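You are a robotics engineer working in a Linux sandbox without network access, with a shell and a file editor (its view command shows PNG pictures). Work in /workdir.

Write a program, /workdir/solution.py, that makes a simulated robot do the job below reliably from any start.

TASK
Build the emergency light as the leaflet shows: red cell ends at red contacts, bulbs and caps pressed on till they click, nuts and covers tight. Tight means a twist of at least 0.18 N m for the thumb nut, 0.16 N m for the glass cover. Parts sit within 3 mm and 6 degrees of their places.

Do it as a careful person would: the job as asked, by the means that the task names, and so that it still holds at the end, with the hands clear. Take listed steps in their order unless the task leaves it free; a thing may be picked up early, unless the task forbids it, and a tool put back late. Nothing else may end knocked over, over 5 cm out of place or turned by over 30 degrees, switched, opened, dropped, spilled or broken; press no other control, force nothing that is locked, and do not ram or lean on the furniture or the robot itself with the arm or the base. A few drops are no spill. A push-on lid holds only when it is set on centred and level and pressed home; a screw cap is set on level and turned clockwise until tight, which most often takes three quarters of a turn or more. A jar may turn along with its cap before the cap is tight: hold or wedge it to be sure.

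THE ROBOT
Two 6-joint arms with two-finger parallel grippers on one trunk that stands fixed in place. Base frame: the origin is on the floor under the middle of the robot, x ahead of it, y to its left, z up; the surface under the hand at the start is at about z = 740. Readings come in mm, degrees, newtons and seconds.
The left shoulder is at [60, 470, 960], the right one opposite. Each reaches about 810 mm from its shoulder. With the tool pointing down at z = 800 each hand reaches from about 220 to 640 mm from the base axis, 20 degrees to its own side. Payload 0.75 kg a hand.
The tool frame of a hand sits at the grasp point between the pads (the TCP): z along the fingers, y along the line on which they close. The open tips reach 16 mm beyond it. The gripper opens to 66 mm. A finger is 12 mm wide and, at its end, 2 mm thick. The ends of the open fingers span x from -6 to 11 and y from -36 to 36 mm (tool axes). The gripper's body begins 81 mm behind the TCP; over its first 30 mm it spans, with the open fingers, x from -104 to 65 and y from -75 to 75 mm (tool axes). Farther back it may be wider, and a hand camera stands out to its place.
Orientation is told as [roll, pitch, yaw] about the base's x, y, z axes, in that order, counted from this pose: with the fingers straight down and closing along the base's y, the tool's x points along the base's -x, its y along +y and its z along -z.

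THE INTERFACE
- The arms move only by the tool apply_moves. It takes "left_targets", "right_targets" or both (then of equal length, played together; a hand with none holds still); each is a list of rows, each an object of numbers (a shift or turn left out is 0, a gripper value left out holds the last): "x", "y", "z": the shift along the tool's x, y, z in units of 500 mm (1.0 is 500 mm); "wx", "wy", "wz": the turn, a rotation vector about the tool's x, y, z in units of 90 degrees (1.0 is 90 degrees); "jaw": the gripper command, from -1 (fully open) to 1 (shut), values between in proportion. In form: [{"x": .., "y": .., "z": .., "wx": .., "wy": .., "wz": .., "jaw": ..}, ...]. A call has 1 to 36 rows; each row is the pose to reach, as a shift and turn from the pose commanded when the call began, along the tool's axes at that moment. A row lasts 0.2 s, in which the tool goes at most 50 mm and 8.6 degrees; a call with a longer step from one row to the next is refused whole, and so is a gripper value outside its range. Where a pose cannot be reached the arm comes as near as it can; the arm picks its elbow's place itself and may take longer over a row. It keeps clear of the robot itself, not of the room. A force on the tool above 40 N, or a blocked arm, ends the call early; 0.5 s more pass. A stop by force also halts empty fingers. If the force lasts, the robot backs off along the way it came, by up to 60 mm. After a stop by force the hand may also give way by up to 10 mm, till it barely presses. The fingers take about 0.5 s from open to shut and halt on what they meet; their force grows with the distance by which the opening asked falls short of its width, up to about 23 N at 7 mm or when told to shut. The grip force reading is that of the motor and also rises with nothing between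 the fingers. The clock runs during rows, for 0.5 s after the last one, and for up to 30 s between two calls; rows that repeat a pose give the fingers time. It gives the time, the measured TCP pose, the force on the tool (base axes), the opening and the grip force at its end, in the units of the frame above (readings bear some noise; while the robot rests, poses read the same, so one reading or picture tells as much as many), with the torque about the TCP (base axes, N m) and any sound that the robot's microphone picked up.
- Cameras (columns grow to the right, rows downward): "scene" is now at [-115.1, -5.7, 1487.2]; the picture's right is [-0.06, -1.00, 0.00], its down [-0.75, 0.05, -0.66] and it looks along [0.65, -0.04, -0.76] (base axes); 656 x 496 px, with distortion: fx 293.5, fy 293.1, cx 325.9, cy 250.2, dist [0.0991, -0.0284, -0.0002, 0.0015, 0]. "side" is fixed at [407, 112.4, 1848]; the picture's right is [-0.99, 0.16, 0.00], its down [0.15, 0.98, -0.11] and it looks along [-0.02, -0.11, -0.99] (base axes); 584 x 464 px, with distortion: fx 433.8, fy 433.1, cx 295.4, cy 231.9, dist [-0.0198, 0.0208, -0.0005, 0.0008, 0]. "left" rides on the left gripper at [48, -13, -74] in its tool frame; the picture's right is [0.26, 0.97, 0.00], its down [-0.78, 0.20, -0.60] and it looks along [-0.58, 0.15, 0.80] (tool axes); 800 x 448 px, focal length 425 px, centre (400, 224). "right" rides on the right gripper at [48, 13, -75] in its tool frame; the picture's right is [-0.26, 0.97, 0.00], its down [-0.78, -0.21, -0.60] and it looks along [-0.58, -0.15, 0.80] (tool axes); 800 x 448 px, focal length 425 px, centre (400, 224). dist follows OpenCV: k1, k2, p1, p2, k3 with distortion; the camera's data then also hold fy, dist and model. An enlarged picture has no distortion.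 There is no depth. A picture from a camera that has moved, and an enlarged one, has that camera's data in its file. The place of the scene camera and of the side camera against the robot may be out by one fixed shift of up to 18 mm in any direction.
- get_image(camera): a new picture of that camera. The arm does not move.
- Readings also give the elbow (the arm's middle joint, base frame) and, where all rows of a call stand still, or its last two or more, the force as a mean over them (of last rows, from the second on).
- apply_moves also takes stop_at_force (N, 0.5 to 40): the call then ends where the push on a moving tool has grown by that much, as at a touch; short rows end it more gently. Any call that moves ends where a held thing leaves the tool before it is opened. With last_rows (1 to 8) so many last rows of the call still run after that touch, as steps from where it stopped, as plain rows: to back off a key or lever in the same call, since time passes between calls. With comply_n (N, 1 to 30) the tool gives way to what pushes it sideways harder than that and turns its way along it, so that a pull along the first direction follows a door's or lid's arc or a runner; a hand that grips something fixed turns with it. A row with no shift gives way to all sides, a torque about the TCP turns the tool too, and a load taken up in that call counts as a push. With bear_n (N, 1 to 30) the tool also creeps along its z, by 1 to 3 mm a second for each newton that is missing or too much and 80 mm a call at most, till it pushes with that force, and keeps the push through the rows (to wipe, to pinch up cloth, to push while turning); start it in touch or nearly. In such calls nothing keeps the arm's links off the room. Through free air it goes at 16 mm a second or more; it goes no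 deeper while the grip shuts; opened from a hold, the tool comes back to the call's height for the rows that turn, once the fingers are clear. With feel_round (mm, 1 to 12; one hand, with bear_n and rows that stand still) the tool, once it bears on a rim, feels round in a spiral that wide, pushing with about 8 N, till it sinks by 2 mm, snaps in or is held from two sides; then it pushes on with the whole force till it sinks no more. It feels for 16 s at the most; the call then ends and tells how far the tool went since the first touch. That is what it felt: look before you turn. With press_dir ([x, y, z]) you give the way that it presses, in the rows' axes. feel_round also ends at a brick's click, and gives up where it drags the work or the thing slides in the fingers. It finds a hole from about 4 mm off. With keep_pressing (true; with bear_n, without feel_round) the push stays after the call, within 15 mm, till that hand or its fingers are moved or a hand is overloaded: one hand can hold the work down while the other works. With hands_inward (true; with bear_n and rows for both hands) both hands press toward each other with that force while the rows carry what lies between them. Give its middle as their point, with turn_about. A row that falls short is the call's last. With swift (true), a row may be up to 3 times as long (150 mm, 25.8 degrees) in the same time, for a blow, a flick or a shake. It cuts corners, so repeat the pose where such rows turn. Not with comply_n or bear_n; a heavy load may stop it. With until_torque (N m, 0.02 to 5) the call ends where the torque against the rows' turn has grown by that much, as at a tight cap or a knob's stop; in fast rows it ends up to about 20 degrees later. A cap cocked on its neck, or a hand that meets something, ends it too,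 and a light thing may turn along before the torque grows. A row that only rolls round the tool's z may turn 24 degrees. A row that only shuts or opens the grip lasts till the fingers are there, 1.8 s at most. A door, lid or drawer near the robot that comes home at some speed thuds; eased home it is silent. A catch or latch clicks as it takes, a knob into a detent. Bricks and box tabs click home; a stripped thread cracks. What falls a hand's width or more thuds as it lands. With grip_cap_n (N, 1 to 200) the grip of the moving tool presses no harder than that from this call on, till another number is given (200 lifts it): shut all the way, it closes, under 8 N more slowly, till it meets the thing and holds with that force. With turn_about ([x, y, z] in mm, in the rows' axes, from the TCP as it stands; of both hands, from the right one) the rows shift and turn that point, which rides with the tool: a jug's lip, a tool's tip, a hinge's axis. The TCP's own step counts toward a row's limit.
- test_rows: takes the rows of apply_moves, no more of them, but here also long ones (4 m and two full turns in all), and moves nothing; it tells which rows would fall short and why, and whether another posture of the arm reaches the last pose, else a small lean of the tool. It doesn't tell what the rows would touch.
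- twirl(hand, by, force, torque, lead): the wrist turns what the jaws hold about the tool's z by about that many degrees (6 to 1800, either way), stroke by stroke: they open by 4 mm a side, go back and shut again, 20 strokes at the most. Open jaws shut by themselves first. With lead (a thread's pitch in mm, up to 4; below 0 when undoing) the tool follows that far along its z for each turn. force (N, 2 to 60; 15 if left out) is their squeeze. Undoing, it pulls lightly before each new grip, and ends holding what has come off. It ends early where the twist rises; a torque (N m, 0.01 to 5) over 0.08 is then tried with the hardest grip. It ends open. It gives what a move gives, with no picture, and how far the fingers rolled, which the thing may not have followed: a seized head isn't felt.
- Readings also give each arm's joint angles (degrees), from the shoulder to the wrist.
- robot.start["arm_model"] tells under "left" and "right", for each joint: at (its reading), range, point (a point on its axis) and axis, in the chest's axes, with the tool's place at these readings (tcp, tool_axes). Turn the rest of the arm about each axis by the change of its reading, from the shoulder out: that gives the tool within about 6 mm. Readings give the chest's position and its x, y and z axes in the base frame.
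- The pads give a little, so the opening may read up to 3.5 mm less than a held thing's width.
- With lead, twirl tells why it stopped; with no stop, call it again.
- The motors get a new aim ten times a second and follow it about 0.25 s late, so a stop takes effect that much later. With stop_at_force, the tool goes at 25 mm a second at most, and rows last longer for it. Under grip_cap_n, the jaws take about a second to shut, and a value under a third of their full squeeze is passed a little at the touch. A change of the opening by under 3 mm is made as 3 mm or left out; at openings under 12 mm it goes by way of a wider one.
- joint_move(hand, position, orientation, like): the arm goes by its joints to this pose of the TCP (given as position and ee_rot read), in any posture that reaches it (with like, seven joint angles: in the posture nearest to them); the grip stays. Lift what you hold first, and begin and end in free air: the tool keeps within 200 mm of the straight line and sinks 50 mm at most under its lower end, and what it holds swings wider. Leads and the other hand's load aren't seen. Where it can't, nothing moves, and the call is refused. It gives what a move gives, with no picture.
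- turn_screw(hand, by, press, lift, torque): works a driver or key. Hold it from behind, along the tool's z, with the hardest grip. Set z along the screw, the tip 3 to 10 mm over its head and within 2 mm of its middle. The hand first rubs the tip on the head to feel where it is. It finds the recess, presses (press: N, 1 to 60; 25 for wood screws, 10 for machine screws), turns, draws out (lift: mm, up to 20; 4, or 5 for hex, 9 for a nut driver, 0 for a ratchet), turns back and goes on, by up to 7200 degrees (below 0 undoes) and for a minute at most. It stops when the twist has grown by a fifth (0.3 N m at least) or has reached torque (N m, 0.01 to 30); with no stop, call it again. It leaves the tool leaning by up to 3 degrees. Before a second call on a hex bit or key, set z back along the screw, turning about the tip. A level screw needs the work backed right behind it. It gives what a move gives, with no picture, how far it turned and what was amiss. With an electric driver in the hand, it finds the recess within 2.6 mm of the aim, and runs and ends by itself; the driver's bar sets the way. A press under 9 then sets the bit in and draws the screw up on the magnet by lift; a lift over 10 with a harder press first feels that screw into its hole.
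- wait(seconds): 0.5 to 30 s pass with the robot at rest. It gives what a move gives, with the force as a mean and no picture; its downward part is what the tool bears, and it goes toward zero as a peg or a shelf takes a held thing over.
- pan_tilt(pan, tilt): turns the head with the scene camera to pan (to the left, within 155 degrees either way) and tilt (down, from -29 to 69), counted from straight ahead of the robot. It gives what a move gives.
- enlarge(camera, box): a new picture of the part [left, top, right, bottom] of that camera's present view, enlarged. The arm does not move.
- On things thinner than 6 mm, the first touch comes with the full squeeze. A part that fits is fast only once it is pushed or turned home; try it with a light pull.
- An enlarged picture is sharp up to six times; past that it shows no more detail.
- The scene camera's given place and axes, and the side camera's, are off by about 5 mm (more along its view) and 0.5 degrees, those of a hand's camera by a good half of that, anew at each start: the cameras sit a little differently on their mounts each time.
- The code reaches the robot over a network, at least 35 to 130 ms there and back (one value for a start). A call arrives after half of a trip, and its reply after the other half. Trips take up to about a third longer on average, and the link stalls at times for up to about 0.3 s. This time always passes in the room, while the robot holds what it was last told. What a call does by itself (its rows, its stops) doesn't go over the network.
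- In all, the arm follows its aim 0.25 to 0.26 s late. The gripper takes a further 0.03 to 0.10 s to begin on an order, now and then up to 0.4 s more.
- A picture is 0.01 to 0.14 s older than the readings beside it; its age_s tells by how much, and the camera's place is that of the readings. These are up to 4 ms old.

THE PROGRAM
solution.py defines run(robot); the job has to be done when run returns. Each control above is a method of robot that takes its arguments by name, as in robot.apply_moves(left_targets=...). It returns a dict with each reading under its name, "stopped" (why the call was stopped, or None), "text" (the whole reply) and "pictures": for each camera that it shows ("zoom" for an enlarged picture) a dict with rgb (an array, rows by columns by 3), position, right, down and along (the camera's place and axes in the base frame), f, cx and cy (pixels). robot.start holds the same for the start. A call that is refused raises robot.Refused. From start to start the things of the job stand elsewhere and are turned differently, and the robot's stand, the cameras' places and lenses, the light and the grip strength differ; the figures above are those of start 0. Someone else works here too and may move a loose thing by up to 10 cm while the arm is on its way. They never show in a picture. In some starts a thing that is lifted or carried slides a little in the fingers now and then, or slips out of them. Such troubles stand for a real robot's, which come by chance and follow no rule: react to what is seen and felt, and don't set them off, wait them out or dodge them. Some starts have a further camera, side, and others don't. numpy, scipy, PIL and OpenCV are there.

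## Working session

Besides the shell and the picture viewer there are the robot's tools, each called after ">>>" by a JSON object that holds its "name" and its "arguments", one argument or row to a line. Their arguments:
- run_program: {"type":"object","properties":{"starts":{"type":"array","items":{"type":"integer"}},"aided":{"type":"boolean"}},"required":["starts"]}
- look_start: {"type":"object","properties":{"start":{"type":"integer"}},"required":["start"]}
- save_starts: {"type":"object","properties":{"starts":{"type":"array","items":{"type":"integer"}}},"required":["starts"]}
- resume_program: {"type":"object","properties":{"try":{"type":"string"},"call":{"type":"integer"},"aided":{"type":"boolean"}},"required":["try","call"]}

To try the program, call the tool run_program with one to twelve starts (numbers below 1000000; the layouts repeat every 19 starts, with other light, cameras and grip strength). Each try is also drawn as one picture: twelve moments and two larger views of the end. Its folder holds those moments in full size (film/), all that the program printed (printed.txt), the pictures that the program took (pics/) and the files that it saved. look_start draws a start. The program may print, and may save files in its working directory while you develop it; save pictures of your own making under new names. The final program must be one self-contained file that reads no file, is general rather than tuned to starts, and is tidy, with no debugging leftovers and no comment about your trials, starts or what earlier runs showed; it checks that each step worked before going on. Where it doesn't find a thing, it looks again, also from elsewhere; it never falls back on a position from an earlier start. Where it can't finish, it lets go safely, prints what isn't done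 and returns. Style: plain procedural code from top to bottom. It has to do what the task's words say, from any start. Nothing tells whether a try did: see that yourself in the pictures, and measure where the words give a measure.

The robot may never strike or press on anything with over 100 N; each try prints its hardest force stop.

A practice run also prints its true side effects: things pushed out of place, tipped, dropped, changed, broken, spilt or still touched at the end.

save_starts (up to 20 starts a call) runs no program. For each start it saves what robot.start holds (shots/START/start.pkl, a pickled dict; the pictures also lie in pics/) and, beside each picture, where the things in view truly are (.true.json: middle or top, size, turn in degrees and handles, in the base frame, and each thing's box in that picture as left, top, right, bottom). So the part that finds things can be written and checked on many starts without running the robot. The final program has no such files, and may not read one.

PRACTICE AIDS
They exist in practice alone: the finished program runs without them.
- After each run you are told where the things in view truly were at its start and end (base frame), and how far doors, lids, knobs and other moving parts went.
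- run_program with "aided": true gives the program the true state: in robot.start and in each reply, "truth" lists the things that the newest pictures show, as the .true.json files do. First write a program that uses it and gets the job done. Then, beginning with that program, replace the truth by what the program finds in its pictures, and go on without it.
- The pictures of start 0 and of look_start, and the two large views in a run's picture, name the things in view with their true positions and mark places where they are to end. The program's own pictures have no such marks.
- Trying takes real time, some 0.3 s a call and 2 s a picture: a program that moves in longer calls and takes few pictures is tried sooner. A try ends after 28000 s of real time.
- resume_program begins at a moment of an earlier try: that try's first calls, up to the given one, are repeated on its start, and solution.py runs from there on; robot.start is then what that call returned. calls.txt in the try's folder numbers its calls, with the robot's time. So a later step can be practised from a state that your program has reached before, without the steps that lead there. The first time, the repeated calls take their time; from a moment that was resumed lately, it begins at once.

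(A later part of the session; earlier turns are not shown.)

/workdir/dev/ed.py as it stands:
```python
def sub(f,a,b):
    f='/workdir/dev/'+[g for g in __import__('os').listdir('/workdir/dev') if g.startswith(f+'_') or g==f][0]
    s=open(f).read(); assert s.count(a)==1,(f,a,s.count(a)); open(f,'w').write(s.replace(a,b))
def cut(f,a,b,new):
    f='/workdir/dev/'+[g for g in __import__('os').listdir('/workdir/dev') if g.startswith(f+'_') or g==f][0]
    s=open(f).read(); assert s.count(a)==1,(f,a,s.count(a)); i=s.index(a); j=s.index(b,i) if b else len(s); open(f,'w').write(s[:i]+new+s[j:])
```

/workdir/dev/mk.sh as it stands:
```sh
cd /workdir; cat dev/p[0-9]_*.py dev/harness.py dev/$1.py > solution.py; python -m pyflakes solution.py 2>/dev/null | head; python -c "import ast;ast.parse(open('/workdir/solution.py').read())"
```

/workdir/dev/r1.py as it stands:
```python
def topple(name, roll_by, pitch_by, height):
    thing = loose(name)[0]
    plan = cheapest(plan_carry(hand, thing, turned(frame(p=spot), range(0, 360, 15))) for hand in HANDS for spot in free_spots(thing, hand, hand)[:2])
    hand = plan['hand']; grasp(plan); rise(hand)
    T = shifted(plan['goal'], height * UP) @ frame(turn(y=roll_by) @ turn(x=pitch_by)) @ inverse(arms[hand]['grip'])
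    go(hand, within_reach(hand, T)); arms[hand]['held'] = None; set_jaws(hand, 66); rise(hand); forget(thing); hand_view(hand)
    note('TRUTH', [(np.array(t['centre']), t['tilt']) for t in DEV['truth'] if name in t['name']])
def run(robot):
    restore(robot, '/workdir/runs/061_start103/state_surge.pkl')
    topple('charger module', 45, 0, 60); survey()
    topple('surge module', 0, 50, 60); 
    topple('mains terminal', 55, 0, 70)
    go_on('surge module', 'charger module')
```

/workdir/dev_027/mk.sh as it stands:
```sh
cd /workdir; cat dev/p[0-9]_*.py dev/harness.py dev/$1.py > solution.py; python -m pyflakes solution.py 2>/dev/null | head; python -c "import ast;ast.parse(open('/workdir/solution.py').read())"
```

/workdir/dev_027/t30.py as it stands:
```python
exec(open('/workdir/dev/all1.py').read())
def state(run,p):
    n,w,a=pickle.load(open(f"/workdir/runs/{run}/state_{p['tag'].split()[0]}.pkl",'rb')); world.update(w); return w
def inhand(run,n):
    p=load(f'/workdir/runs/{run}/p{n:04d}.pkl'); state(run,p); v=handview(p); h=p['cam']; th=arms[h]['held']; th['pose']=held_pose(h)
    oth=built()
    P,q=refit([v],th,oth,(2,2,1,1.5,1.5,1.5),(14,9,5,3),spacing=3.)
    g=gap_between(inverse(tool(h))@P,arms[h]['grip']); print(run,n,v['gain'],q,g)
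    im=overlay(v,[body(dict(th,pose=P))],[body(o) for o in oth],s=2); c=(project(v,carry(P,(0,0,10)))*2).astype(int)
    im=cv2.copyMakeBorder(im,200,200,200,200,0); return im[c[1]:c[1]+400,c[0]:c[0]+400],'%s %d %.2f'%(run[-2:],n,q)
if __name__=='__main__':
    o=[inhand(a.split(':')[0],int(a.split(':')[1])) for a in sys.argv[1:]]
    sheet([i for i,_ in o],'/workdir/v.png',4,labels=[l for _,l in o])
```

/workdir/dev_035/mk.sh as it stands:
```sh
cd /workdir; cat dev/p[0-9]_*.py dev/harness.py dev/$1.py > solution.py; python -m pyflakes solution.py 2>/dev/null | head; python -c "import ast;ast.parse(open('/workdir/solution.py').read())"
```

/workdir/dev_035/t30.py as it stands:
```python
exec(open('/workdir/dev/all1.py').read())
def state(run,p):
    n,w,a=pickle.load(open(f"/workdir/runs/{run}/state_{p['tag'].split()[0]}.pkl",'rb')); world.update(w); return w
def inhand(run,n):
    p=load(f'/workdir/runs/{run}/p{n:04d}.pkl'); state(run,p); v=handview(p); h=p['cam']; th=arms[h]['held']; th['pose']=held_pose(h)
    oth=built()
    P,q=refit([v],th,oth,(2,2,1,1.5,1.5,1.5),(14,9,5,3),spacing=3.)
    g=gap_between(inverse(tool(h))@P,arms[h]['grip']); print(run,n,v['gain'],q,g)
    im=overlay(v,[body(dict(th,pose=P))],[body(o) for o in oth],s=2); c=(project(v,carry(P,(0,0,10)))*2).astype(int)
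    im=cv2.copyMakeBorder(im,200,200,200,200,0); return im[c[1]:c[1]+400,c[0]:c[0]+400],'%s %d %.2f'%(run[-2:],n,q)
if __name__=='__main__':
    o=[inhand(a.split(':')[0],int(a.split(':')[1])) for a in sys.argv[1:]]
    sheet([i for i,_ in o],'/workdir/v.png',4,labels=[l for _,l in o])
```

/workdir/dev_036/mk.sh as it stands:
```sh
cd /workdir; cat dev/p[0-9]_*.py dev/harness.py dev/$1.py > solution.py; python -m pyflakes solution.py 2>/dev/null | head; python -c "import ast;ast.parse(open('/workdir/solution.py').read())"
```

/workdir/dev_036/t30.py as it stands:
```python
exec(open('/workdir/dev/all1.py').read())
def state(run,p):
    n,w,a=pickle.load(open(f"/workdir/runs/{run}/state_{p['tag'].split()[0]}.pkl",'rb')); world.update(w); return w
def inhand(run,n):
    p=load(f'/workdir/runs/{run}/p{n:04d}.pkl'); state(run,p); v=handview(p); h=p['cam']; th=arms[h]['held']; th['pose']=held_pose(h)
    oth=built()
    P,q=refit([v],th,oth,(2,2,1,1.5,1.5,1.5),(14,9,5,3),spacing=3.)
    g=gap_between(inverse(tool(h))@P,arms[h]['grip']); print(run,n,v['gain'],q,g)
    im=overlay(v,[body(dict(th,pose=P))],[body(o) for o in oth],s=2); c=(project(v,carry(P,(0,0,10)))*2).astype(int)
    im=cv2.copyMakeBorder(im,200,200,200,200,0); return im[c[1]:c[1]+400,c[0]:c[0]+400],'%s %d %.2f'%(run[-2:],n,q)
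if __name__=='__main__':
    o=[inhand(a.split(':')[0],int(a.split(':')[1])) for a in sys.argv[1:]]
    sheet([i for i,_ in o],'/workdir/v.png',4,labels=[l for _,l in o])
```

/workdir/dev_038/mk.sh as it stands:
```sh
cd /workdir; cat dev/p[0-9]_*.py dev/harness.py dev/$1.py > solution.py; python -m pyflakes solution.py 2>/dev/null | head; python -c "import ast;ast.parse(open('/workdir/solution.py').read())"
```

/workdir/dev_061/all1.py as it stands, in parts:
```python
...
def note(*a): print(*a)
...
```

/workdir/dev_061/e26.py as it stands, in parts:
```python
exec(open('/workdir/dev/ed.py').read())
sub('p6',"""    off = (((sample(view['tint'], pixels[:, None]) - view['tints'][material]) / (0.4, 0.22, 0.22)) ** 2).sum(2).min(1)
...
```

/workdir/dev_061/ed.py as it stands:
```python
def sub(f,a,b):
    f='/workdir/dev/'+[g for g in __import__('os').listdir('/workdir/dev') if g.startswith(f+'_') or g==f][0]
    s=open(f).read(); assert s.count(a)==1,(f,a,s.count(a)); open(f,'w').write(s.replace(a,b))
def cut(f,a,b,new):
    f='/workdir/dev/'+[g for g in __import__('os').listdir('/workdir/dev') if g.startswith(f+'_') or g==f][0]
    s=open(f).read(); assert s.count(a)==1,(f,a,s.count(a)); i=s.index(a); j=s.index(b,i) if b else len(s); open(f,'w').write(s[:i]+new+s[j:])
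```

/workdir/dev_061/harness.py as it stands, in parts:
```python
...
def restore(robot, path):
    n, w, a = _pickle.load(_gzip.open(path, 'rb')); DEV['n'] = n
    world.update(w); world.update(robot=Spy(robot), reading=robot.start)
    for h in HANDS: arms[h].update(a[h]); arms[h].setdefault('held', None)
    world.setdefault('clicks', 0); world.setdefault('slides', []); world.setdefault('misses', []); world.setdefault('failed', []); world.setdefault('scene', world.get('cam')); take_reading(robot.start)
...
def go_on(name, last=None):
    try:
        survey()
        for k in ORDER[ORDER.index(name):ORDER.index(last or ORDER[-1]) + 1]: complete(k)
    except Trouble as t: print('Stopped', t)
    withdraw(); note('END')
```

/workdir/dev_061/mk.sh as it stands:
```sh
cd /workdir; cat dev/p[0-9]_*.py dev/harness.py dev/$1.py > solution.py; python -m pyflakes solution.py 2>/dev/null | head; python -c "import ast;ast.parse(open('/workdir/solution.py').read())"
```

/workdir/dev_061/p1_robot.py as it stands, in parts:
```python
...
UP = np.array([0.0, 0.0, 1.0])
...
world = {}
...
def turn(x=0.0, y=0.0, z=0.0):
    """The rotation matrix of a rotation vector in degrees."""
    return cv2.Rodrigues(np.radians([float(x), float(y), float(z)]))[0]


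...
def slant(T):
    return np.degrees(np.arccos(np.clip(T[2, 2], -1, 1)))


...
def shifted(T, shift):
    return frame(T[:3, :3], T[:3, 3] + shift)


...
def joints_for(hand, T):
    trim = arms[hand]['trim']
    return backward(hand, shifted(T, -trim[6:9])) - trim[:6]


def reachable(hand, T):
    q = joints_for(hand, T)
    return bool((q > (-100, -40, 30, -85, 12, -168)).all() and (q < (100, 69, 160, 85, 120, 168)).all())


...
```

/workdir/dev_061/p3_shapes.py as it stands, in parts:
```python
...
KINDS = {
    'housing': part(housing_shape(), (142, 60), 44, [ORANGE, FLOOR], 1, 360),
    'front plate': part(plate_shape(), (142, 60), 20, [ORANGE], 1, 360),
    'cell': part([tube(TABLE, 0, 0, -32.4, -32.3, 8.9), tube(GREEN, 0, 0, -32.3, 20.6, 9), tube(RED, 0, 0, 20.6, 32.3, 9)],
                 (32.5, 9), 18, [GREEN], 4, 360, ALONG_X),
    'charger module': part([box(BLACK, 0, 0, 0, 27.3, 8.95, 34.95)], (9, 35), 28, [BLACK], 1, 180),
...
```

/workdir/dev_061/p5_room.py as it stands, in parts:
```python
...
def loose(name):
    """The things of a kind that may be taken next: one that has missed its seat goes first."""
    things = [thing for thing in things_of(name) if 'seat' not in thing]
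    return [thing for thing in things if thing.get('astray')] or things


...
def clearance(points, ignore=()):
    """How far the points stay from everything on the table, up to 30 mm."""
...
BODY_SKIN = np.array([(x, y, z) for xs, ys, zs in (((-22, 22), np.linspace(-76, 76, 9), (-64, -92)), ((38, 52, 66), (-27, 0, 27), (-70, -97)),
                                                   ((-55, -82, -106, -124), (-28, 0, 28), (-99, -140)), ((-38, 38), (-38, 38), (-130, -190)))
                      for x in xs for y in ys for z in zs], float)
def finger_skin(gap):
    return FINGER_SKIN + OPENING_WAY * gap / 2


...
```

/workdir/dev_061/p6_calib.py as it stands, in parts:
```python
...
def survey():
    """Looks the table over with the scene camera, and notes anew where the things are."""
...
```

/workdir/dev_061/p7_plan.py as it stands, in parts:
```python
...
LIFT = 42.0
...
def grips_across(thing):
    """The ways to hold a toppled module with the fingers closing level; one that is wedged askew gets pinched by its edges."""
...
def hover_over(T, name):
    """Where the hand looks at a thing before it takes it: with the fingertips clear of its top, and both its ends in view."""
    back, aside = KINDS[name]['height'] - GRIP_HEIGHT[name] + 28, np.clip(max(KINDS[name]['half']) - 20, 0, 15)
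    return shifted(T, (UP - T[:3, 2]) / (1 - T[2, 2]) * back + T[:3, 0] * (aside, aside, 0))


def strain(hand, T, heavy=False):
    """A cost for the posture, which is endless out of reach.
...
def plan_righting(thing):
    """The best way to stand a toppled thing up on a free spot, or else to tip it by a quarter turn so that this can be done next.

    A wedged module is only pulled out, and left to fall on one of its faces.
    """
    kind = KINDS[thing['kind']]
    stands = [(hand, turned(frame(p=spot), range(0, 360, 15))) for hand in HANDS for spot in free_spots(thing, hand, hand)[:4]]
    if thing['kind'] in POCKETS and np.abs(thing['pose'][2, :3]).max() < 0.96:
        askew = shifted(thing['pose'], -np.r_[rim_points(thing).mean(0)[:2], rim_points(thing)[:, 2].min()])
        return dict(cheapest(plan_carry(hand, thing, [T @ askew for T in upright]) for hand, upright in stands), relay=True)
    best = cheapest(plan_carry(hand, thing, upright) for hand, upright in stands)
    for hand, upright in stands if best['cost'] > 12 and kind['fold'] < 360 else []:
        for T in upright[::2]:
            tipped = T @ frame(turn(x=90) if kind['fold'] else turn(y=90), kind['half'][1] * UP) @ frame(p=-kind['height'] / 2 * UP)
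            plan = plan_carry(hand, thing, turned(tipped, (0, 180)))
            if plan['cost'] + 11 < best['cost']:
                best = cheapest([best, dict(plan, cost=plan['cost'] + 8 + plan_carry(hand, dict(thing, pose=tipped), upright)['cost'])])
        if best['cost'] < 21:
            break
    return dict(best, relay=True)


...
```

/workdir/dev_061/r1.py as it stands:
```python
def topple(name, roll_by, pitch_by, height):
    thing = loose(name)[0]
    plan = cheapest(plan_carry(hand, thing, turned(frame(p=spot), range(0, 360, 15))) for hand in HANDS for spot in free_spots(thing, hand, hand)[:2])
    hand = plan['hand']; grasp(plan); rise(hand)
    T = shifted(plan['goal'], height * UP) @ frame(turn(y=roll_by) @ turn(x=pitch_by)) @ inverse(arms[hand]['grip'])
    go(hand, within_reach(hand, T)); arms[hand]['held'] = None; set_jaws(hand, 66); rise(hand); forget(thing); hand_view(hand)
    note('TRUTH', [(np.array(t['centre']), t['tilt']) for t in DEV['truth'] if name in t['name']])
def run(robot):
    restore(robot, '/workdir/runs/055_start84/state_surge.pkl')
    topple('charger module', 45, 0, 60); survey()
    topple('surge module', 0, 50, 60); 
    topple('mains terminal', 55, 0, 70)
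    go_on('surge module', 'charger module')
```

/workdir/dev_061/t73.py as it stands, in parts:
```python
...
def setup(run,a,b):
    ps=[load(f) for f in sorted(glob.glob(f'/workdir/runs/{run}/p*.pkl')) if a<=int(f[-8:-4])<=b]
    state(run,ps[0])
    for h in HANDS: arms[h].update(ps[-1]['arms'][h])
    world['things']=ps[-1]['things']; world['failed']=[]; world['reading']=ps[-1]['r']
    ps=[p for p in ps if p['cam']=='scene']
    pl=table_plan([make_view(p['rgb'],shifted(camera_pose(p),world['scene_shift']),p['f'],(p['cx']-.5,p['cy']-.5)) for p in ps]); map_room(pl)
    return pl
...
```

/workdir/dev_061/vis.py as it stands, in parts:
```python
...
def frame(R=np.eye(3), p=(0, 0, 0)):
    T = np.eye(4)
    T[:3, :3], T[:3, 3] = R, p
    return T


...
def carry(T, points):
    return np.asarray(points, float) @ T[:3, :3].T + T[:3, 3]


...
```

```bash
cd /workdir && cat dev/p3*.py | head -75; cat dev/p5*.py
```

```text
# ---------------------------------------------------------------- the things of the job, in mm

FLOOR_Z, WALL_Z, STUD_X, LAMP_X, PEG_Y, PLATE_Z, BLOCK_Z = 12.6, 44.0, 130.0, 62.0, 16.0, 4.0, 19.9
CELL_X = (-86.0, -53.0, -20.0, 13.0)
POCKETS = {'surge module': (83.0, 28.0, 11.6, 14.6), 'mains terminal': (83.0, -26.0, 11.6, 18.6), 'charger module': (46.0, 0.0, 9.6, 35.6)}
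ALONG_X = frame(turn(y=90), (0, 0, 9))


def housing_shape():
    solids = [box(FLOOR, 0, 0, 4.5, FLOOR_Z, 111, 56)]
    for s in (-1, 1):
        solids += [box(ORANGE, 0, 58 * s, 4, WALL_Z, 115, 2), box(ORANGE, 113 * s, 0, 4, WALL_Z, 2, 60),
                   box(ORANGE, 122.5 * s, 0, 30.5, WALL_Z, 7.5, 12), tube(ORANGE, STUD_X * s, 0, 30.5, WALL_Z, 12),
                   tube(STEEL, STUD_X * s, 0, WALL_Z, 59.8, 3)]
        for i, x in enumerate(CELL_X):
            solids.append(box(RED if (s > 0) == (i % 2 == 0) else BLACK, x, 36.27 * s, FLOOR_Z, FLOOR_Z + 14.4, 7.56, 2.65))
            solids += [box(BLACK, x + side, 22 * s, FLOOR_Z, FLOOR_Z + 8.7, 1.25, 2.7) for side in (-10.9, 10.9)]
        for x, y, a, b in POCKETS.values():
            solids += [box(BLACK, x + (a + 0.87) * s, y, FLOOR_Z, FLOOR_Z + 4.05, 0.87, b + 1.73),
                       box(BLACK, x, y + (b + 0.87) * s, FLOOR_Z, FLOOR_Z + 4.05, a + 1.73, 0.87)]
    return solids


def plate_shape():
    solids = [box(ORANGE, 0, 0, 0, PLATE_Z, 115, 60), box(ORANGE, 0, 0, PLATE_Z, BLOCK_Z, 12, 28), box(RED, 0, -42.2, PLATE_Z, PLATE_Z + 0.1, 15, 6)]
    for s in (-1, 1):
        solids += [box(ORANGE, 120.6 * s, 0, 0, PLATE_Z, 5.6, 12), tube(ORANGE, STUD_X * s, 0, 0, PLATE_Z, 12, 4),
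                   box(ORANGE, 128.1 * s, 7.9, 0, PLATE_Z, 1.9, 4.1), box(ORANGE, 128.1 * s, -7.9, 0, PLATE_Z, 1.9, 4.1),
                   tube(ORANGE, LAMP_X * s, 0, PLATE_Z, 13.7, 24, 21.3), tube(STEEL, LAMP_X * s, 0, 13.7, 13.8, 24, 21.3),
                   tube(WHITE, LAMP_X * s, 0, PLATE_Z, 11, 6), tube(STEEL, 0, PEG_Y * s, BLOCK_Z, 25.6, 3.4),
                   tube(GREEN if s > 0 else RED, 0, PEG_Y * s, BLOCK_Z, BLOCK_Z + 0.1, 10.4)]
    return solids


def part(solids, half, height, keys, count, fold, model=np.eye(4), rough=None):
    """Half sizes and height as it stands, telling materials, how many there are, and after how many degrees it looks the same."""
    return dict(solids=np.array(solids, float), rough=np.array(rough or solids, float), half=half, height=height, keys=keys, count=count, fold=fold, model=model)


CAP_HOLE = [tube(BLACK, 0, 0, -0.1, 0, 4.6)]
KINDS = {
    'housing': part(housing_shape(), (142, 60), 44, [ORANGE, FLOOR], 1, 360),
    'front plate': part(plate_shape(), (142, 60), 20, [ORANGE], 1, 360),
    'cell': part([tube(TABLE, 0, 0, -32.4, -32.3, 8.9), tube(GREEN, 0, 0, -32.3, 20.6, 9), tube(RED, 0, 0, 20.6, 32.3, 9)],
                 (32.5, 9), 18, [GREEN], 4, 360, ALONG_X),
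    'charger module': part([box(BLACK, 0, 0, 0, 27.3, 8.95, 34.95)], (9, 35), 28, [BLACK], 1, 180),
    'surge module': part([box(BLUE, 0, 0, 0, 23.5, 10.8, 13.75)], (11, 14), 24, [BLUE], 1, 180),
    'mains terminal': part([box(WHITE, 0, 0, 0, 17.9, 10.9, 17.9)] + [tube(BRASS, x, y, 17.9, 18.6, 3.2) for x in (-5, 5) for y in (-11, 0, 11)],
                           (11, 18), 18, [WHITE], 1, 180),
    'thumb nut': part([tube(BRASS, 0, 0, z0, z1, radius, 3.7) for z0, z1, radius in ((13, 23.5, 12.55), (2.5, 13, 7.3), (0, 2.5, 8.9))]
                      + [tube(BLACK, 0, 0, 0.1, 23.4, 3.7)], (12.8, 12.8), 24, [BRASS], 2, 0),
    'green cap': part([tube(GREEN, 0, 0, z0, z1, radius) for z0, z1, radius in
                       ((0, 11.7, 7.8), (11.7, 13.5, 7.1), (13.5, 15.1, 5.9), (15.1, 16.1, 4.4), (16.1, 16.8, 2.5))] + CAP_HOLE, (7.8, 7.8), 17, [GREEN], 1, 0),
    'red cap': part([tube(RED, 0, 0, 0, 11.8, 9.5), tube(RED, 0, 0, 11.8, 14.8, 7.5)] + CAP_HOLE, (9.5, 9.5), 15, [RED], 1, 0),
    'bulb': part([tube(WHITE, 0, 0, 0, 25.8, 14.85), tube(YELLOW, 0, 0, 25.8, 25.9, 8.25)], (15, 15), 26, [WHITE, YELLOW], 2, 0),
    'reflector': part([tube(MIRROR, 0, 0, 0, 33.9, 20.8, 19.9), tube(SHADE, 0, 0, 0, 33.9, 19.9, 18.95), tube(STEEL, 0, 0, 33.9, 34, 20.8, 18.95),
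                       tube(SHADE, 0, 0, 0, 1, 18.95, 16.8)],
                      (20.5, 20.5), 34, [SHADE, BLACK], 2, 0, rough=[tube(TABLE, 0, 0, 0, 33.9, 19.4), tube(SHADE, 0, 0, 33.9, 34, 19.4)]),
    'glass cover': part([tube(BLACK, 0, 0, 0, 20, 28.0, 24.2), tube(BLACK, 0, 0, 20, 39.9, 28.4, 23.2), tube(GLASS, 0, 0, 39.9, 40, 23.9),
                         tube(GLASS, 0, 0, 36.5, 36.6, 23.6)],
                        (28.5, 28.5), 40, [BLACK, GLASS], 2, 0)}

# A finger as two convex pieces: the blade and the knuckle, with y counted from its gripping face.
FINGER = (np.array([(x, y, 16) for x in (-3.3, 8.5) for y in (0, 2)] + [(x, y, -55) for x in (-16.5, 26) for y in (0.5, 27)], float),
          np.array([(23, 3, -38.5), (23, 15, -38.5), (34, 3, -58), (34, 48, -58), (-10, 3, -55), (-10, 34, -55)], float))


def finger_outlines(view, T, gap):
    return [cv2.convexHull(project(view, carry(T, (piece + (0, gap / 2, 0)) * (1, s, 1))).astype(np.float32))[:, 0]
            for piece in FINGER for s in (-1, 1)]


# ---------------------------------------------------------------- room to move

def things_of(name):
    return [thing for thing in world['things'] if thing['kind'] == name]


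def loose(name):
    """The things of a kind that may be taken next: one that has missed its seat goes first."""
    things = [thing for thing in things_of(name) if 'seat' not in thing]
    return [thing for thing in things if thing.get('astray')] or things


def spare_parts():
    """The small things that are still to be built in."""
    return [thing for thing in world['things'] if 'seat' not in thing and thing['kind'] != 'front plate']


def built():
    """The housing and all that sits in it."""
    return [thing for thing in world['things'] if 'seat' in thing]


def map_room(plan):
    """Notes the heights of what stands on the table besides the things of the job: low racks, the sloping leaflet and steep boxes."""
    taken = cv2.dilate(covered(plan, world['things']).astype(np.uint8), np.ones((15, 15))) > 0
    other = cv2.morphologyEx((~bare_table(plan) & ~taken).astype(np.uint8), cv2.MORPH_OPEN, np.ones((5, 5)))
    stand = covered(plan, [world['stand']])
    tall = cv2.morphologyEx(other * ~stand, cv2.MORPH_OPEN, np.ones((75, 75)))
    tall[:, :max(int(project(plan, (500, 0, TABLE_Z))[0]), 0)] = 0
    tall = cv2.dilate(tall, np.ones((17, 17)))
    _, labels, sizes, _ = cv2.connectedComponentsWithStats(tall)
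    slopes = cv2.dilate(np.where(sizes[:, cv2.CC_STAT_HEIGHT] > 300, 1.4, 6.0)[labels] * tall, np.ones((101, 1)))
    world['room'] = dict(plan=plan, low=np.where(stand, 12.0, 1.5) * other, high=np.minimum(slopes.cumsum(1), 300),
                         tall=tall > 0, bare=(other + tall == 0) & ~taken, table=bare_table(plan))


def pixels_at(plan, points):
    """The rows and columns of a plan view that show the points."""
    pixels = np.clip(project(plan, points).round().astype(int), 0, np.array(plan['seen'].shape[::-1]) - 1)
    return tuple(pixels.T[::-1])


def room_height(points):
    """How high the room is built up under the points; a tall thing counts where the scene camera has it in line with the point."""
    room = world['room']
    under = pixels_at(room['plan'], points * (1, 1, 0) + TABLE_Z * UP)
    heights = np.maximum(room['low'][under], room['high'][under] * room['tall'][pixels_at(room['plan'], points)])
    return np.where(points[:, 0] < PLATFORM_X + 4, PLATFORM_Z, TABLE_Z + heights)


def distance_to(solids, T, points):
    """About how far the nearest of the points is from the solids."""
    local = carry(inverse(T), points)[:, None]
    dx, dy, z = np.abs(local[..., 0] - solids[:, 1]), np.abs(local[..., 1] - solids[:, 2]), local[..., 2]
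    radius, a, b = np.hypot(dx, dy), solids[:, 5], solids[:, 6]
    flat = np.where(solids[:, 0], np.maximum(radius - a, np.where(b > 0, b - radius, -99)), np.maximum(dx - a, dy - b))
    return np.maximum(flat, np.maximum(solids[:, 3] - z, z - solids[:, 4])).min()


def clearance(points, ignore=()):
    """How far the points stay from everything on the table, up to 30 mm."""
    least = min((points[:, 2] - room_height(points)).min(), 30)
    for thing in world['things']:
        if not any(thing is other for other in ignore):
            offset = points - thing['pose'][:3, 3]
            near = (np.hypot(offset[:, 0], offset[:, 1]) < reach_of(thing) + 30) & (offset[:, 2] < KINDS[thing['kind']]['height'] + 50)
            if near.any():
                least = min(least, distance_to(*body(thing), points[near]))
    return least


# Points on the two fingers when they are shut, in the tool frame, and the way that each of them opens.
FINGER_SKIN, OPENING_WAY = np.array([[((-3.2 - 0.36 * b) * (1 - u) + (8.5 + 0.27 * b) * u, s * v * (2 + 0.35 * b), 16 - b), (0, s, 0)]
                                     for b in (0, 4, 9, 14, 20, 27, 35, 45, 57, 69) for u in (0, 0.5, 1) for v in (0, 1) for s in (-1, 1)]).swapaxes(0, 1)
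# The rail of the fingers, the camera, the block behind the hand and the wrist.
BODY_SKIN = np.array([(x, y, z) for xs, ys, zs in (((-22, 22), np.linspace(-76, 76, 9), (-64, -92)), ((38, 52, 66), (-27, 0, 27), (-70, -97)),
                                                   ((-55, -82, -106, -124), (-28, 0, 28), (-99, -140)), ((-38, 38), (-38, 38), (-130, -190)))
                      for x in xs for y in ys for z in zs], float)


def finger_skin(gap):
    return FINGER_SKIN + OPENING_WAY * gap / 2


def hand_clearance(T, gap, ignore=()):
    """The room round the fingers; the body of the hand has to have 6 mm more."""
    return min(clearance(carry(T, finger_skin(gap)), ignore), clearance(carry(T, BODY_SKIN)) - 6)


def way_clearance(hand, poses):
    """The least room that the hand and what it holds have on the way through the poses."""
    stops = [joints(hand)] + [joints_for(hand, T) for T in poses]
    held, least = arms[hand]['held'], 30
    for first, last in zip(stops, stops[1:]):
        count = rows_needed(hand, first, last, 25) + 1
        for i in range(1, count + 1):
            T = true_pose(hand, first + (last - first) * i / count)
            least = min(least, hand_clearance(T, opening(hand), [held]))
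            if held:
                least = min(least, clearance(carry(T @ arms[hand]['grip'], foot_of(held)), [held]))
    return least


def foot_of(thing):
    """Points round the foot of a thing, in its own frame."""
    kind = KINDS[thing['kind']]
    a, b = kind['half']
    if not kind['fold']:
        return np.array([(a * np.cos(t), a * np.sin(t), 0) for t in np.linspace(0, 2 * np.pi, 13)] + [(0, 0, 0)])
    points = np.array([(x, y, 0) for x in np.linspace(-a, a, int(a / 5) + 2) for y in np.linspace(-b, b, int(b / 5) + 2)])
    return points[(np.abs(points[:, 0]) < 118) | (np.abs(points[:, 1]) < 15)]


def within_reach(hand, T):
    """The pose, or the nearest one towards the shoulder that the hand can reach."""
    inward = (SHOULDER[hand] - T[:3, 3]) * (1, 1, 0)
    poses = (shifted(T, inward / np.linalg.norm(inward) * step) for step in range(0, 200, 5))
    return next((pose for pose in poses if reachable(hand, pose)), T)


def go(hand, T, gap=None):
    """Brings the hand through free air to a pose: directly, or else higher and nearer to the robot."""
    start = tool(hand)
    middle = true_pose(hand, (joints(hand) + joints_for(hand, T)) / 2)
    detours = [[]] + [[shifted(pose, (min(-back, 0) * (pose[0, 3] > 400), 0, rise)) for pose in poses]
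                      for rise, back in ((35, 0), (70, 0), (70, 70), (120, 130)) for poses in ([middle], [start, T], [start, middle, T])]
    best, route = -np.inf, [T]
    for detour in detours:
        poses = [within_reach(hand, pose) for pose in detour] + [T]
        room = way_clearance(hand, poses)
        if room > best + 3:
            best, route = room, poses
        if best > 14:
            break
    note('route', len(route), best) if len(route) > 1 or best < 14 else None
    for pose in route:
        travel(hand, pose, gap)


def park(hand):
    """Moves a hand out of the other's way and out of the scene camera's view."""
    T = frame(attitude(30 * SIDE[hand]), (270, 700 * SIDE[hand], 960))
    if np.linalg.norm(tool(hand)[:3, 3] - T[:3, 3]) > 40:
        (go if 'room' in world else travel)(hand, T)


def make_way(hand):
    park(HANDS[1 - HANDS.index(hand)])
```

```bash
cd /workdir && cat dev/t73.py | head -40; echo ----; cat dev/t94.py; ls runs/063_start103 | head -50 | tr '\n' ' '
```

```text
exec(open('/workdir/dev/t30.py').read().split("if __name__")[0])
def note(*a): pass
def setup(run,a,b):
    ps=[load(f) for f in sorted(glob.glob(f'/workdir/runs/{run}/p*.pkl')) if a<=int(f[-8:-4])<=b]
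    state(run,ps[0])
    for h in HANDS: arms[h].update(ps[-1]['arms'][h])
    world['things']=ps[-1]['things']; world['failed']=[]; world['reading']=ps[-1]['r']
    ps=[p for p in ps if p['cam']=='scene']
    pl=table_plan([make_view(p['rgb'],shifted(camera_pose(p),world['scene_shift']),p['f'],(p['cx']-.5,p['cy']-.5)) for p in ps]); map_room(pl)
    return pl
if __name__=='__main__':
    pl=setup('049_start63',421,426)
    th=loose('thumb nut')[0]; print(th['pose'][:3,3],support()['pose'][:3,3],heading(support()['pose']))
    print(KINDS['thumb nut']['solids'], KINDS['thumb nut']['height'])
    rows=[]
    for g in grips('thumb nut'):
        for T in alike('thumb nut',th['pose']):
            T=T@g['pose']; h='left'
            if reachable(h,T):
                gap=g['width']+14
                c=[min(clearance(carry(P,finger_skin(gap)),[th]) for P in (T,shifted(T,.4*LIFT*UP),shifted(T,LIFT*UP),hover_over(T,'thumb nut'))),min(clearance(carry(P,BODY_SKIN)) for P in (T,shifted(T,.4*LIFT*UP),shifted(T,LIFT*UP),hover_over(T,'thumb nut')))]
                rows.append((min(c[0],c[1]-6),round(slant(g['pose'])),round(heading(T@np.diag([-1,1,-1,1]))),round(strain(h,T),1),np.round(c,1)))
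    for r in sorted(rows,key=lambda r:-r[0])[:12]: print(r)
    for t in world['things']: print(t['kind'],t['pose'][:3,3].round(),'seat' in t)
    im=pl['rgb'].copy(); im[world['room']['tall']]//=2
    cv2.imwrite('/workdir/v.png',np.rot90(im)[:,:,::-1])
----
exec(open("/workdir/dev/t73.py").read().rsplit("\nif __name__",1)[0])
setup('050_start81',538,544); rng=np.random.default_rng(1)
base=[t for t in world['things'] if t['kind'] not in POCKETS]
for name in sys.argv[2:]:
  for lab,B in (('xdown',turn(y=90)),('ydown',turn(x=90)),('inv',turn(y=180))):
    out=[]
    while len(out)<int(sys.argv[1]):
        k=KINDS[name]; R=turn(z=rng.uniform(0,360))@B; p=np.array((rng.uniform(250,540),rng.uniform(-100,550),750))
        th=dict(kind=name,pose=at_rest(k,frame(R,p)),astray=True,examined=True)
        world['things']=base
        if clearance(np.array([p+(0,0,5)]))<0 or min(distance_to(*body(o),p[None]) for o in base)<k['half'][1]+15: continue
        world['things']=base+[th]; t=time.time(); pl=plan_righting(th)
        out.append('%.0f%s(%.0fs)'%(pl['cost'],'L' if pl['cost']<np.inf and slant(pl['goal'])>9 else '',time.time()-t))
    print(name,lab,' '.join(out),flush=True)
calls.txt film film.png log.jsonl notes.txt p0165.pkl p0173.pkl p0175.pkl p0176.pkl p0177.pkl p0178.pkl p0179.pkl p0180.pkl p0182.pkl p0191.pkl p0193.pkl p0201.pkl p0203.pkl p0204.pkl p0205.pkl p0206.pkl p0207.pkl p0208.pkl p0210.pkl p0215.pkl p0218.pkl p0221.pkl p0228.pkl p0235.pkl p0237.pkl p0239.pkl p0241.pkl p0244.pkl p0245.pkl p0246.pkl p0247.pkl p0248.pkl p0249.pkl p0251.pkl p0253.pkl p0255.pkl p0257.pkl p0259.pkl p0262.pkl p0263.pkl p0264.pkl p0265.pkl p0266.pkl p0267.pkl p0269.pkl 
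```

```bash
cd /workdir && export OMP_NUM_THREADS=1; sed -n 1,40p dev/t30.py | cut -c1-220; cat > dev/t95.py <<'E'
exec(open("/workdir/dev/t73.py").read().rsplit("\nif __name__",1)[0])
import shutil
for f in glob.glob('/workdir/runs/061_start103/state_*'):
    if not os.path.exists(f.replace('061','063')): shutil.copy(f, f.replace('061','063'))
pl=setup('063_start103',243,251)
world['things']=[t for t in world['things'] if t['kind']!='mains terminal']
for t in world['things']: print(t['kind'],t['pose'][:3,3].round(),'seat' in t, round(slant(t['pose'])))
k=KINDS['mains terminal']
z=np.array([-.87,-.5,0]);z/=np.linalg.norm(z); x=UP; R=np.c_[x,np.cross(z,x),z]
th=dict(kind='mains terminal',pose=frame(R,(518.6,259.8,752)),astray=True,examined=True); world['things'].append(th)
print(plan_righting(th)['cost'])
h='left'
for g in grips_across(th):
    T=th['pose']@g['pose']; gap=g['width']+8
    if g['cost']-abs(np.degrees(np.arccos(-T[2,2])))/30<0.01 or 1:
        Ps=(T,shifted(T,.4*LIFT*UP),shifted(T,LIFT*UP),hover_over(T,'mains terminal'))
        if reachable(h,T) and np.degrees(np.arccos(-g['pose'][2,2]))<62:
            print(round(g['width']),round(np.degrees(np.arccos(-T[2,2]))),round(np.degrees(np.arccos(-g['pose'][2,2]))),round(strain(h,T),1),joints_for(h,T).round(),np.round([min(clearance(carry(P,finger_skin(gap)),[th]) for P in Ps),min(clearance(carry(P,BODY_SKIN)) for P in Ps)],1))
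        elif np.degrees(np.arccos(-g['pose'][2,2]))<62: print('unreach',round(np.degrees(np.arccos(-T[2,2]))),joints_for(h,T).round())
im=pl['rgb'].copy(); im[world['room']['tall']]//=2
cv2.imwrite('/workdir/v.png',np.rot90(im)[:,:,::-1])
E
sed -i '1a import os' dev/t95.py; python dev/t95.py
```

```text
exec(open('/workdir/dev/all1.py').read())
def state(run,p):
    n,w,a=pickle.load(__import__("gzip").open(f"/workdir/runs/{run}/state_{(p["tag"] or "surge").split()[0]}.pkl","rb")); world.update(w); return w
def inhand(run,n):
    p=load(f'/workdir/runs/{run}/p{n:04d}.pkl'); state(run,p); v=handview(p); h=p['cam']; th=arms[h]['held']; th['pose']=held_pose(h)
    oth=built()
    P,q=refit([v],th,oth,(2,2,1,1.5,1.5,1.5),(14,9,5,3),spacing=3.)
    g=gap_between(inverse(tool(h))@P,arms[h]['grip']); print(run,n,v['gain'],q,g)
    im=overlay(v,[body(dict(th,pose=P))],[body(o) for o in oth],s=2); c=(project(v,carry(P,(0,0,10)))*2).astype(int)
    im=cv2.copyMakeBorder(im,200,200,200,200,0); return im[c[1]:c[1]+400,c[0]:c[0]+400],'%s %d %.2f'%(run[-2:],n,q)
if __name__=='__main__':
    o=[inhand(a.split(':')[0],int(a.split(':')[1])) for a in sys.argv[1:]]
    sheet([i for i,_ in o],'/workdir/v.png',4,labels=[l for _,l in o])
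housing [421.  22. 740.] True 0
cell [416.  10. 751.] True 0
cell [438.  72. 752.] True 0
cell [449. 103. 752.] True 0
cell [427.  41. 751.] True 0
surge module [419. -65. 753.] True 0
front plate [266.  -0. 752.] False 0
glass cover [ 459. -226.  740.] False 0
glass cover [ 459. -435.  740.] False 0
bulb [ 333. -360.  740.] False 0
bulb [ 299. -233.  740.] False 0
thumb nut [308. 241. 740.] False 0
thumb nut [371. 154. 740.] False 0
reflector [ 374. -227.  740.] False 0
red cap [ 246. -256.  740.] False 0
green cap [ 238. -376.  740.] False 0
reflector [ 545. -260.  740.] False 0
charger module [411. 501. 740.] False 0
9.769261272021692
36 30 60 1.2 [ 37.  40.  95. -48.  41. 101.] [ 4.7 28.9]
36 30 60 1.2 [ 38.  40.  96. -47.  41. 101.] [ 6.4 28.2]
36 30 60 1.2 [ 38.  40.  96. -47.  41. 101.] [ 8.1 27.4]
36 30 60 1.2 [ 38.  39.  96. -47.  42. 101.] [10.7 27. ]
36 30 60 1.1 [ 38.  41.  96. -48.  41. -78.] [4.8 8.9]
36 30 60 1.1 [ 38.  40.  96. -48.  41. -78.] [ 6.6 10.6]
36 30 60 1.1 [ 38.  40.  96. -48.  41. -78.] [ 8.3 12.3]
36 30 60 1.1 [ 38.  40.  96. -47.  42. -78.] [10.9 14.9]
36 40 50 1.7 [ 41.  42.  98. -64.  44. 119.] [ 4.3 18.3]
36 40 50 1.7 [ 41.  42.  98. -64.  44. 119.] [ 5.8 19.3]
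36 40 50 1.7 [ 41.  41.  98. -64.  44. 119.] [ 7.4 18.1]
36 40 50 1.7 [ 42.  41.  99. -64.  44. 118.] [ 9.7 18. ]
36 40 50 1.2 [ 42.  42.  98. -65.  44. -60.] [ 4.5 -2. ]
36 40 50 1.2 [ 42.  42.  98. -64.  44. -60.] [ 6.  -2.6]
36 40 50 1.2 [ 42.  42.  99. -64.  44. -61.] [ 7.6 -2.8]
36 40 50 1.2 [ 42.  41.  99. -64.  44. -61.] [ 9.9 -2.8]
36 45 45 1.9 [ 43.  43.  99. -71.  47. 126.] [ 4.2 11. ]
36 45 45 1.9 [ 43.  43.  99. -71.  47. 126.] [ 5.6 12.4]
36 45 45 1.9 [ 43.  43.  99. -71.  47. 126.] [ 7.1 13.8]
36 45 45 1.9 [ 43.  42.  99. -71.  47. 126.] [ 9.2 12.1]
36 45 45 1.3 [ 43.  44.  99. -72.  47. -53.] [ 4.4 -2.1]
36 45 45 1.3 [ 43.  43.  99. -71.  47. -53.] [ 5.8 -2.5]
36 45 45 1.3 [ 44.  43.  99. -71.  47. -53.] [ 7.3 -2.8]
36 45 45 1.3 [ 44.  43. 100. -71.  47. -53.] [ 9.4 -1.4]
36 50 40 2.1 [ 44.  45.  99. -77.  50. 133.] [4.2 3.2]
36 50 40 2.1 [ 45.  44. 100. -77.  50. 133.] [5.5 4.5]
36 50 40 2.1 [ 45.  44. 100. -77.  50. 133.] [6.8 5.8]
36 50 40 2.1 [ 45.  44. 100. -77.  51. 133.] [8.7 7.7]
36 50 40 1.4 [ 45.  45.  99. -78.  50. -46.] [  2.9 -14.2]
36 50 40 1.4 [ 45.  45. 100. -77.  50. -46.] [  5.7 -12.9]
36 50 40 1.4 [ 45.  45. 100. -77.  50. -46.] [  7.  -11.6]
36 50 40 1.4 [ 45.  44. 100. -77.  51. -47.] [ 8.9 -9.7]
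```

```bash
cd /workdir && export OMP_NUM_THREADS=1; python - <<'E'
exec(open('/workdir/dev/ed.py').read())
sub('p7','''        for T in upright[::2]:
            tipped = T @ frame(turn(x=90) if kind['fold'] else turn(y=90), kind['half'][1] * UP) @ frame(p=-kind['height'] / 2 * UP)
''','''        for T, axis in product(upright[::2], (1, 0) if kind['fold'] else (1,)):
            tipped = T @ frame(turn(*90 * np.eye(3)[axis]), kind['half'][1 - axis] * UP) @ frame(p=-kind['height'] / 2 * UP)
''')
sub('p7','or else to tip it by a quarter turn so that this can be done next.','or else to lay it down so that this can be done next.')
E
cat dev/all1.py | head -20; sed -i 's/z=np.array(\[-.87,-.5,0\])/z=np.array([-.5,-.87,0])/; s/^print(plan_righting(th)\[.cost.\])/t0=time.time(); P=plan_righting(th); print(P["cost"],P.get("goal"),time.time()-t0); sys.exit()/' dev/t95.py; python dev/t95.py | tail -5; sed -i "s/setup('050_start81',538,544)/setup('063_start103',243,251)/" dev/t94.py; python dev/t94.py 8 'mains terminal' 'charger module' 'surge module'
```

```text
import pickle,glob,json,os,time,sys
for _f in sorted(glob.glob('/workdir/dev/p[0-9]_*.py')): exec(compile(open(_f).read(),_f,'exec'))
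exec(open("/workdir/dev/dv.py").read())
def note(*a): print(*a)
np.set_printoptions(precision=2,suppress=True,linewidth=200)
TR5={'left':np.r_[-0.22,0.07,-0.45,0.64,-0.25,-2.78,-3,-.2,-1.6,-2.4,1.9,1.2,0,0,0],'right':np.r_[0.67,0.27,0.14,-2.48,1.98,2.51,7.2,2.6,-1.8,-4.9,-1.6,-2.0,0,0,0]}
def truths(s):
    th={}
    for f in glob.glob(f'/workdir/shots/{s%19}/pics/*.true.json'):
        for t in json.load(open(f))['things']: th[(t['name'],)+tuple(t['centre'])]=t
    return list(th.values())
def oldview(p,trim):
    h=p['cam']; world['reading']=p['r']; arms[h].update(trim=trim[h],mount=inverse(read_pose(h))@camera_pose(p))
    return make_view(p['rgb'],tool(h)@camera_mount(h),p['f'],(p['cx']-.5,p['cy']-.5))
_ov=oldview
def oldview(p,trim):
    v=_ov(p,trim); v['blind']=finger_outlines(v,tool(p['cam']),opening(p['cam'])); return v
def sceneviews(P): return [make_view(p['rgb'],camera_pose(p),p['f'],(p['cx']-.5,p['cy']-.5)) for p in P if p['cam']=='scene']
def handview(p):
    h=p['cam']; arms[h].update(p['arms'][h]); world.setdefault('clicks',0); take_reading(p['r'])
charger module [411. 501. 740.] False 0
16.14383470082184 [[  0.    -0.87  -0.5  514.5 ]
 [ -0.     0.5   -0.87 337.79]
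 [  1.     0.     0.   751.  ]
 [  0.     0.     0.     1.  ]] 18.77199411392212
mains terminal xdown 21L(109s) 15L(26s) 16L(19s) 7(8s) 6(8s) 16L(19s) 6(7s) 16L(26s)
mains terminal ydown 13L(22s) 13L(23s) 5(7s) 6(7s) 5(8s) 14L(39s) 19L(31s) 5(7s)
Still running in the background as job /tmp/bash_jobs.1000/daea69a42bf0 (pid 3543).
```

```bash
cd /workdir && cat /tmp/bash_jobs.1000/daea69a42bf0/stdout | tail -4; kill -- -$(cat /tmp/bash_jobs.1000/daea69a42bf0/pid); sh dev/mk.sh r1
```

```text
 [  1.     0.     0.   751.  ]
 [  0.     0.     0.     1.  ]] 18.77199411392212
mains terminal xdown 21L(109s) 15L(26s) 16L(19s) 7(8s) 6(8s) 16L(19s) 6(7s) 16L(26s)
mains terminal ydown 13L(22s) 13L(23s) 5(7s) 6(7s) 5(8s) 14L(39s) 19L(31s) 5(7s)
```

>>> {"name": "resume_program", "arguments": {
  "try": "061_start103",
  "call": 162,
  "aided": true
}}

```text
start 103: the program ran to its end; ended at 797 s after 235 calls; force stops 0; side effects: none; picture: runs/064_start103/film.png
truly, at the start (base frame, mm): emergency light housing middle [464.0, -24.0, 770.0], turned -94.0 degrees; battery cell middle [510.0, 416.0, 749.0], turned -20.0 degrees; battery cell middle [580.0, 340.0, 749.0], turned -28.0 degrees; battery cell middle [637.0, 232.0, 749.0], turned 108.0 degrees; battery cell middle [428.0, 224.0, 754.0], turned 1.0 degrees; charger module middle [311.0, 425.0, 754.0], turned -29.0 degrees; mains terminal middle [519.0, 176.0, 749.0], turned 86.0 degrees; surge module middle [358.0, 220.0, 752.0], turned 65.0 degrees; front plate middle [265.0, 0.0, 765.0], turned -90.0 degrees; spot reflector middle [544.0, -260.0, 757.0], turned 77.0 degrees; spot reflector middle [372.0, -226.0, 757.0], turned -20.0 degrees; thumb nut middle [370.0, 154.0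, 752.0], turned -72.0 degrees; spot bulb middle [298.0, -232.0, 753.0], turned -111.0 degrees; glass cover middle [458.0, -226.0, 760.0], turned -129.0 degrees; thumb nut middle [307.0, 242.0, 752.0], turned -130.0 degrees; spot bulb middle [332.0, -360.0, 753.0], turned -9.0 degrees
truly, at the end (base frame, mm): emergency light housing middle [419.0, 22.0, 770.0], turned -109.0 degrees; battery cell middle [426.0, 41.0, 761.0], turned -19.0 degrees; battery cell middle [447.0, 103.0, 761.0], turned -20.0 degrees; battery cell middle [415.0, 11.0, 761.0], turned 161.0 degrees; battery cell middle [436.0, 72.0, 761.0], turned 160.0 degrees; charger module middle [403.0, -21.0, 766.0], turned -109.0 degrees; mains terminal middle [367.0, -48.0, 761.0], turned 71.0 degrees; surge module middle [418.0, -65.0, 764.0], turned -109.0 degrees; front plate middle [264.0, 0.0, 765.0], turned -90.0 degrees; spot reflector middle [544.0, -260.0, 757.0], turned 77.0 degrees; spot reflector middle [372.0, -226.0, 757.0], turned -20.0 degrees; thumb nut middle [370.0, 154.0, 752.0], turned -72.0 degrees; spot bulb middle [298.0, -232.0, 753.0], turned -111.0 degrees; glass cover middle [458.0, -226.0, 760.0], turned -129.0 degrees; thumb nut middle [307.0, 242.0, 752.0], turned -130.0 degrees; spot bulb middle [332.0, -360.0, 753.0], turned -9.0 degrees
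```

```bash
cd /workdir; cat runs/064_start103/notes.txt | grep -v ' sight \|work 0.[7-9]\|route\|stroke\|misfits\|survey' | cut -c1-190 | tail -n +17 | head -90
```

```text
241 t413 roll 0 0.04 0.65 90.00
241 t413 roll 90 0.17 0.62 179.69
241 t413 roll 180 0.17 0.90 90.23
241 t413 roll 270 0.01 0.33 0.26
241 t413 examined mains terminal [501.9 251.9 770.0] 0.59 [514.9 264.8 752.1] 90.23
241 t413 ===== mains terminal left relay 15.95 90.23 [514.9 264.8] [540.0 339.0] [17.2 45.1 79.1 -2.5 56.4 16.9]
243 t448 hover mains terminal 0.75 [-0.7 -0.7 0.6 -0.1 0.0 -0.2]
246 t452 closed 18.10 18.09 [-0.8 0.1 -0.9 0.1 -0.0 -0.3] 22.70
248 t453 in hand 0.87 [0.3 -0.7 0.1 0.3 -0.2 -0.6] 18.10 4 0.00 0
252 t457 down [1.0 -2.5 1.9 -0.0 0.0 -0.2]
265 t479 rounds (24.41 0.57) (24.51 0.57)
265 t479 roll 0 0.05 0.64 89.72
265 t479 roll 90 0.17 0.71 179.90
265 t479 roll 180 0.17 0.93 90.32
265 t479 roll 270 0.01 0.37 0.04
265 t479 examined mains terminal [541.0 327.5 762.9] 0.57 [541.3 337.8 752.1] 90.32
265 t479 ===== mains terminal left relay 6.34 50.32 [541.3 337.8] [510.0 360.0] [-2.1 59.3 67.0 37.5 88.3 -136.5]
268 t517 hover mains terminal 0.75 [1.3 -0.4 0.5 -0.1 -4.0 -0.8]
273 t522 closed 35.60 36.01 [-0.7 1.2 0.6 0.5 0.3 0.0] 22.80
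275 t524 in hand 0.76 [1.3 0.1 1.0 0.3 8.8 0.1] 35.60 36 0.00 0
278 t529 in hand 0.70 [2.0 0.1 -0.5 0.0 8.9 0.2] 35.60 48 0.67 1
280 t533 down [2.7 -1.3 12.5 0.5 1.1 1.0]
283 t537 ===== mains terminal left  3.63 16.00 [512.7 358.7] [368.1 -47.1] [63.8 56.3 55.3 -15.9 58.1 50.3]
287 t544 hover mains terminal 0.91 [-0.8 -2.8 0.7 0.0 -0.0 -3.3]
290 t548 closed 21.00 22 [-0.7 -0.5 -0.2 0.1 0.2 -0.3] 22.90
292 t549 in hand 0.97 [0.0 -0.1 -2.2 0.2 0.6 -0.4] 21.00 4 0.00 0
300 t558 in 0 [0.7 -0.0 6.5 0.2 -0.2 0.1] [-0.0 -1.0 1.2 0.1 0.2 -0.0] [-2.4 1.6 10.2]
312 t580 touch right 0.44 [1.2 1.3 -0.3 0.4 -0.3 0.1] [4.1 6.5 9.3]
313 t582 ===== charger module left  2.52 8.00 [413.2 539.9] [405.0 -21.3] [57.4 60.9 43.9 -7.8 69.8 39.4]
316 t590 hover charger module 0.67 [-0.9 5.1 0.0 0.0 -0.0 2.5]
327 t617 rounds (34.73 0.81) (34.73 0.81)
327 t617 roll 0 0.60 0.99 90.68
327 t617 roll 90 0.17 0.50 179.51
327 t617 roll 180 0.06 0.99 89.34
327 t617 roll 270 0.02 0.49 0.51
327 t617 examined charger module [412.3 545.0 764.0] 0.81 [420.8 528.7 749.8] 90.68
327 t617 ===== charger module left relay 16.29 90.52 [420.8 528.7] [407.9 457.0] [-14.2 44.2 93.8 30.7 83.9 -150.3]
329 t652 hover charger module 0.95 [0.3 0.0 0.7 0.0 0.0 -0.0]
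333 t656 closed 27.20 28.21 [-1.6 -0.5 0.5 0.1 0.0 0.3] 23.20
335 t658 in hand 0.97 [-0.1 0.1 -0.4 -0.3 -0.1 0.0] 27.20 4 0.00 0
339 t665 down [-0.3 0.6 1.0 0.1 0.2 0.2]
352 t691 rounds (27.24 0.62) (27.24 0.62)
352 t691 roll 0 0.60 0.99 90.10
352 t691 roll 90 0.09 0.35 90.03
352 t691 roll 180 0.04 0.99 89.89
352 t691 roll 270 0.05 0.34 89.99
352 t691 examined charger module [419.7 450.6 785.9] 0.62 [407.4 456.9 775.6] 90.10
352 t691 ===== charger module left relay 3.71 50.10 [407.4 456.9] [410.0 450.0] [-5.9 52.3 81.3 14.9 94.6 -162.6]
354 t727 hover charger module 0.93 [0.1 0.1 0.2 -0.0 -0.1 -0.5]
357 t730 closed 17.10 18.03 [-0.3 1.1 -1.6 0.1 -0.0 0.2] 22.90
359 t732 in hand 0.96 [0.0 0.1 -0.7 0.0 0.0 0.3] 17.10 4 0.00 0
364 t740 down [0.5 -0.4 1.9 -0.1 0.0 0.1]
367 t744 ===== charger module left  2.74 8.00 [410.5 449.6] [405.0 -21.3] [57.4 60.9 43.9 -7.8 69.8 39.4]
370 t752 hover charger module 0.94 [-0.2 0.0 0.9 0.1 -0.0 -0.1]
373 t756 closed 17.10 18 [0.7 0.5 0.9 -0.0 -0.2 0.4] 23.00
375 t757 in hand 0.96 [0.4 0.1 -0.5 -0.1 -0.1 0.3] 17.10 4 0.00 0
381 t764 work 0.63 [-0.2 0.0 0.2 0.2 -0.1 0.1]
382 t765 in 0 [0.6 0.3 8.3 -0.1 0.2 -0.1] [-0.1 0.6 -0.1 -0.2 -0.3 -0.1] [-1.2 1.5 7.3]
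394 t789 touch right 0.11 [-0.4 0.2 0.8 0.4 -0.2 -0.1] [-9.4 -12.3 5.6]
397 t797 END
```

```bash
cd /workdir && python - <<'E'
s=open('dev/r1.py').read()
s=s[:s.index('def run')]+'''def run(robot):
    restore(robot, '/workdir/runs/061_start103/state_thumb.pkl')
    topple('thumb nut', 58, 0, 45); survey()
    thing = [t for t in loose('thumb nut')]
    note('LOOSE', len(thing))
    if thing and max(t.get('score', 0) for t in thing) > 0.8:
        world['things'].sort(key=lambda t: -t.get('score', 1) if t['kind'] == 'thumb nut' else -2)
        topple('thumb nut', 0, 58, 50)
    go_on('thumb nut', 'thumb nut')
'''
open('dev/r1.py','w').write(s)
E
sh dev/mk.sh r1
```

```text
(no output)
```

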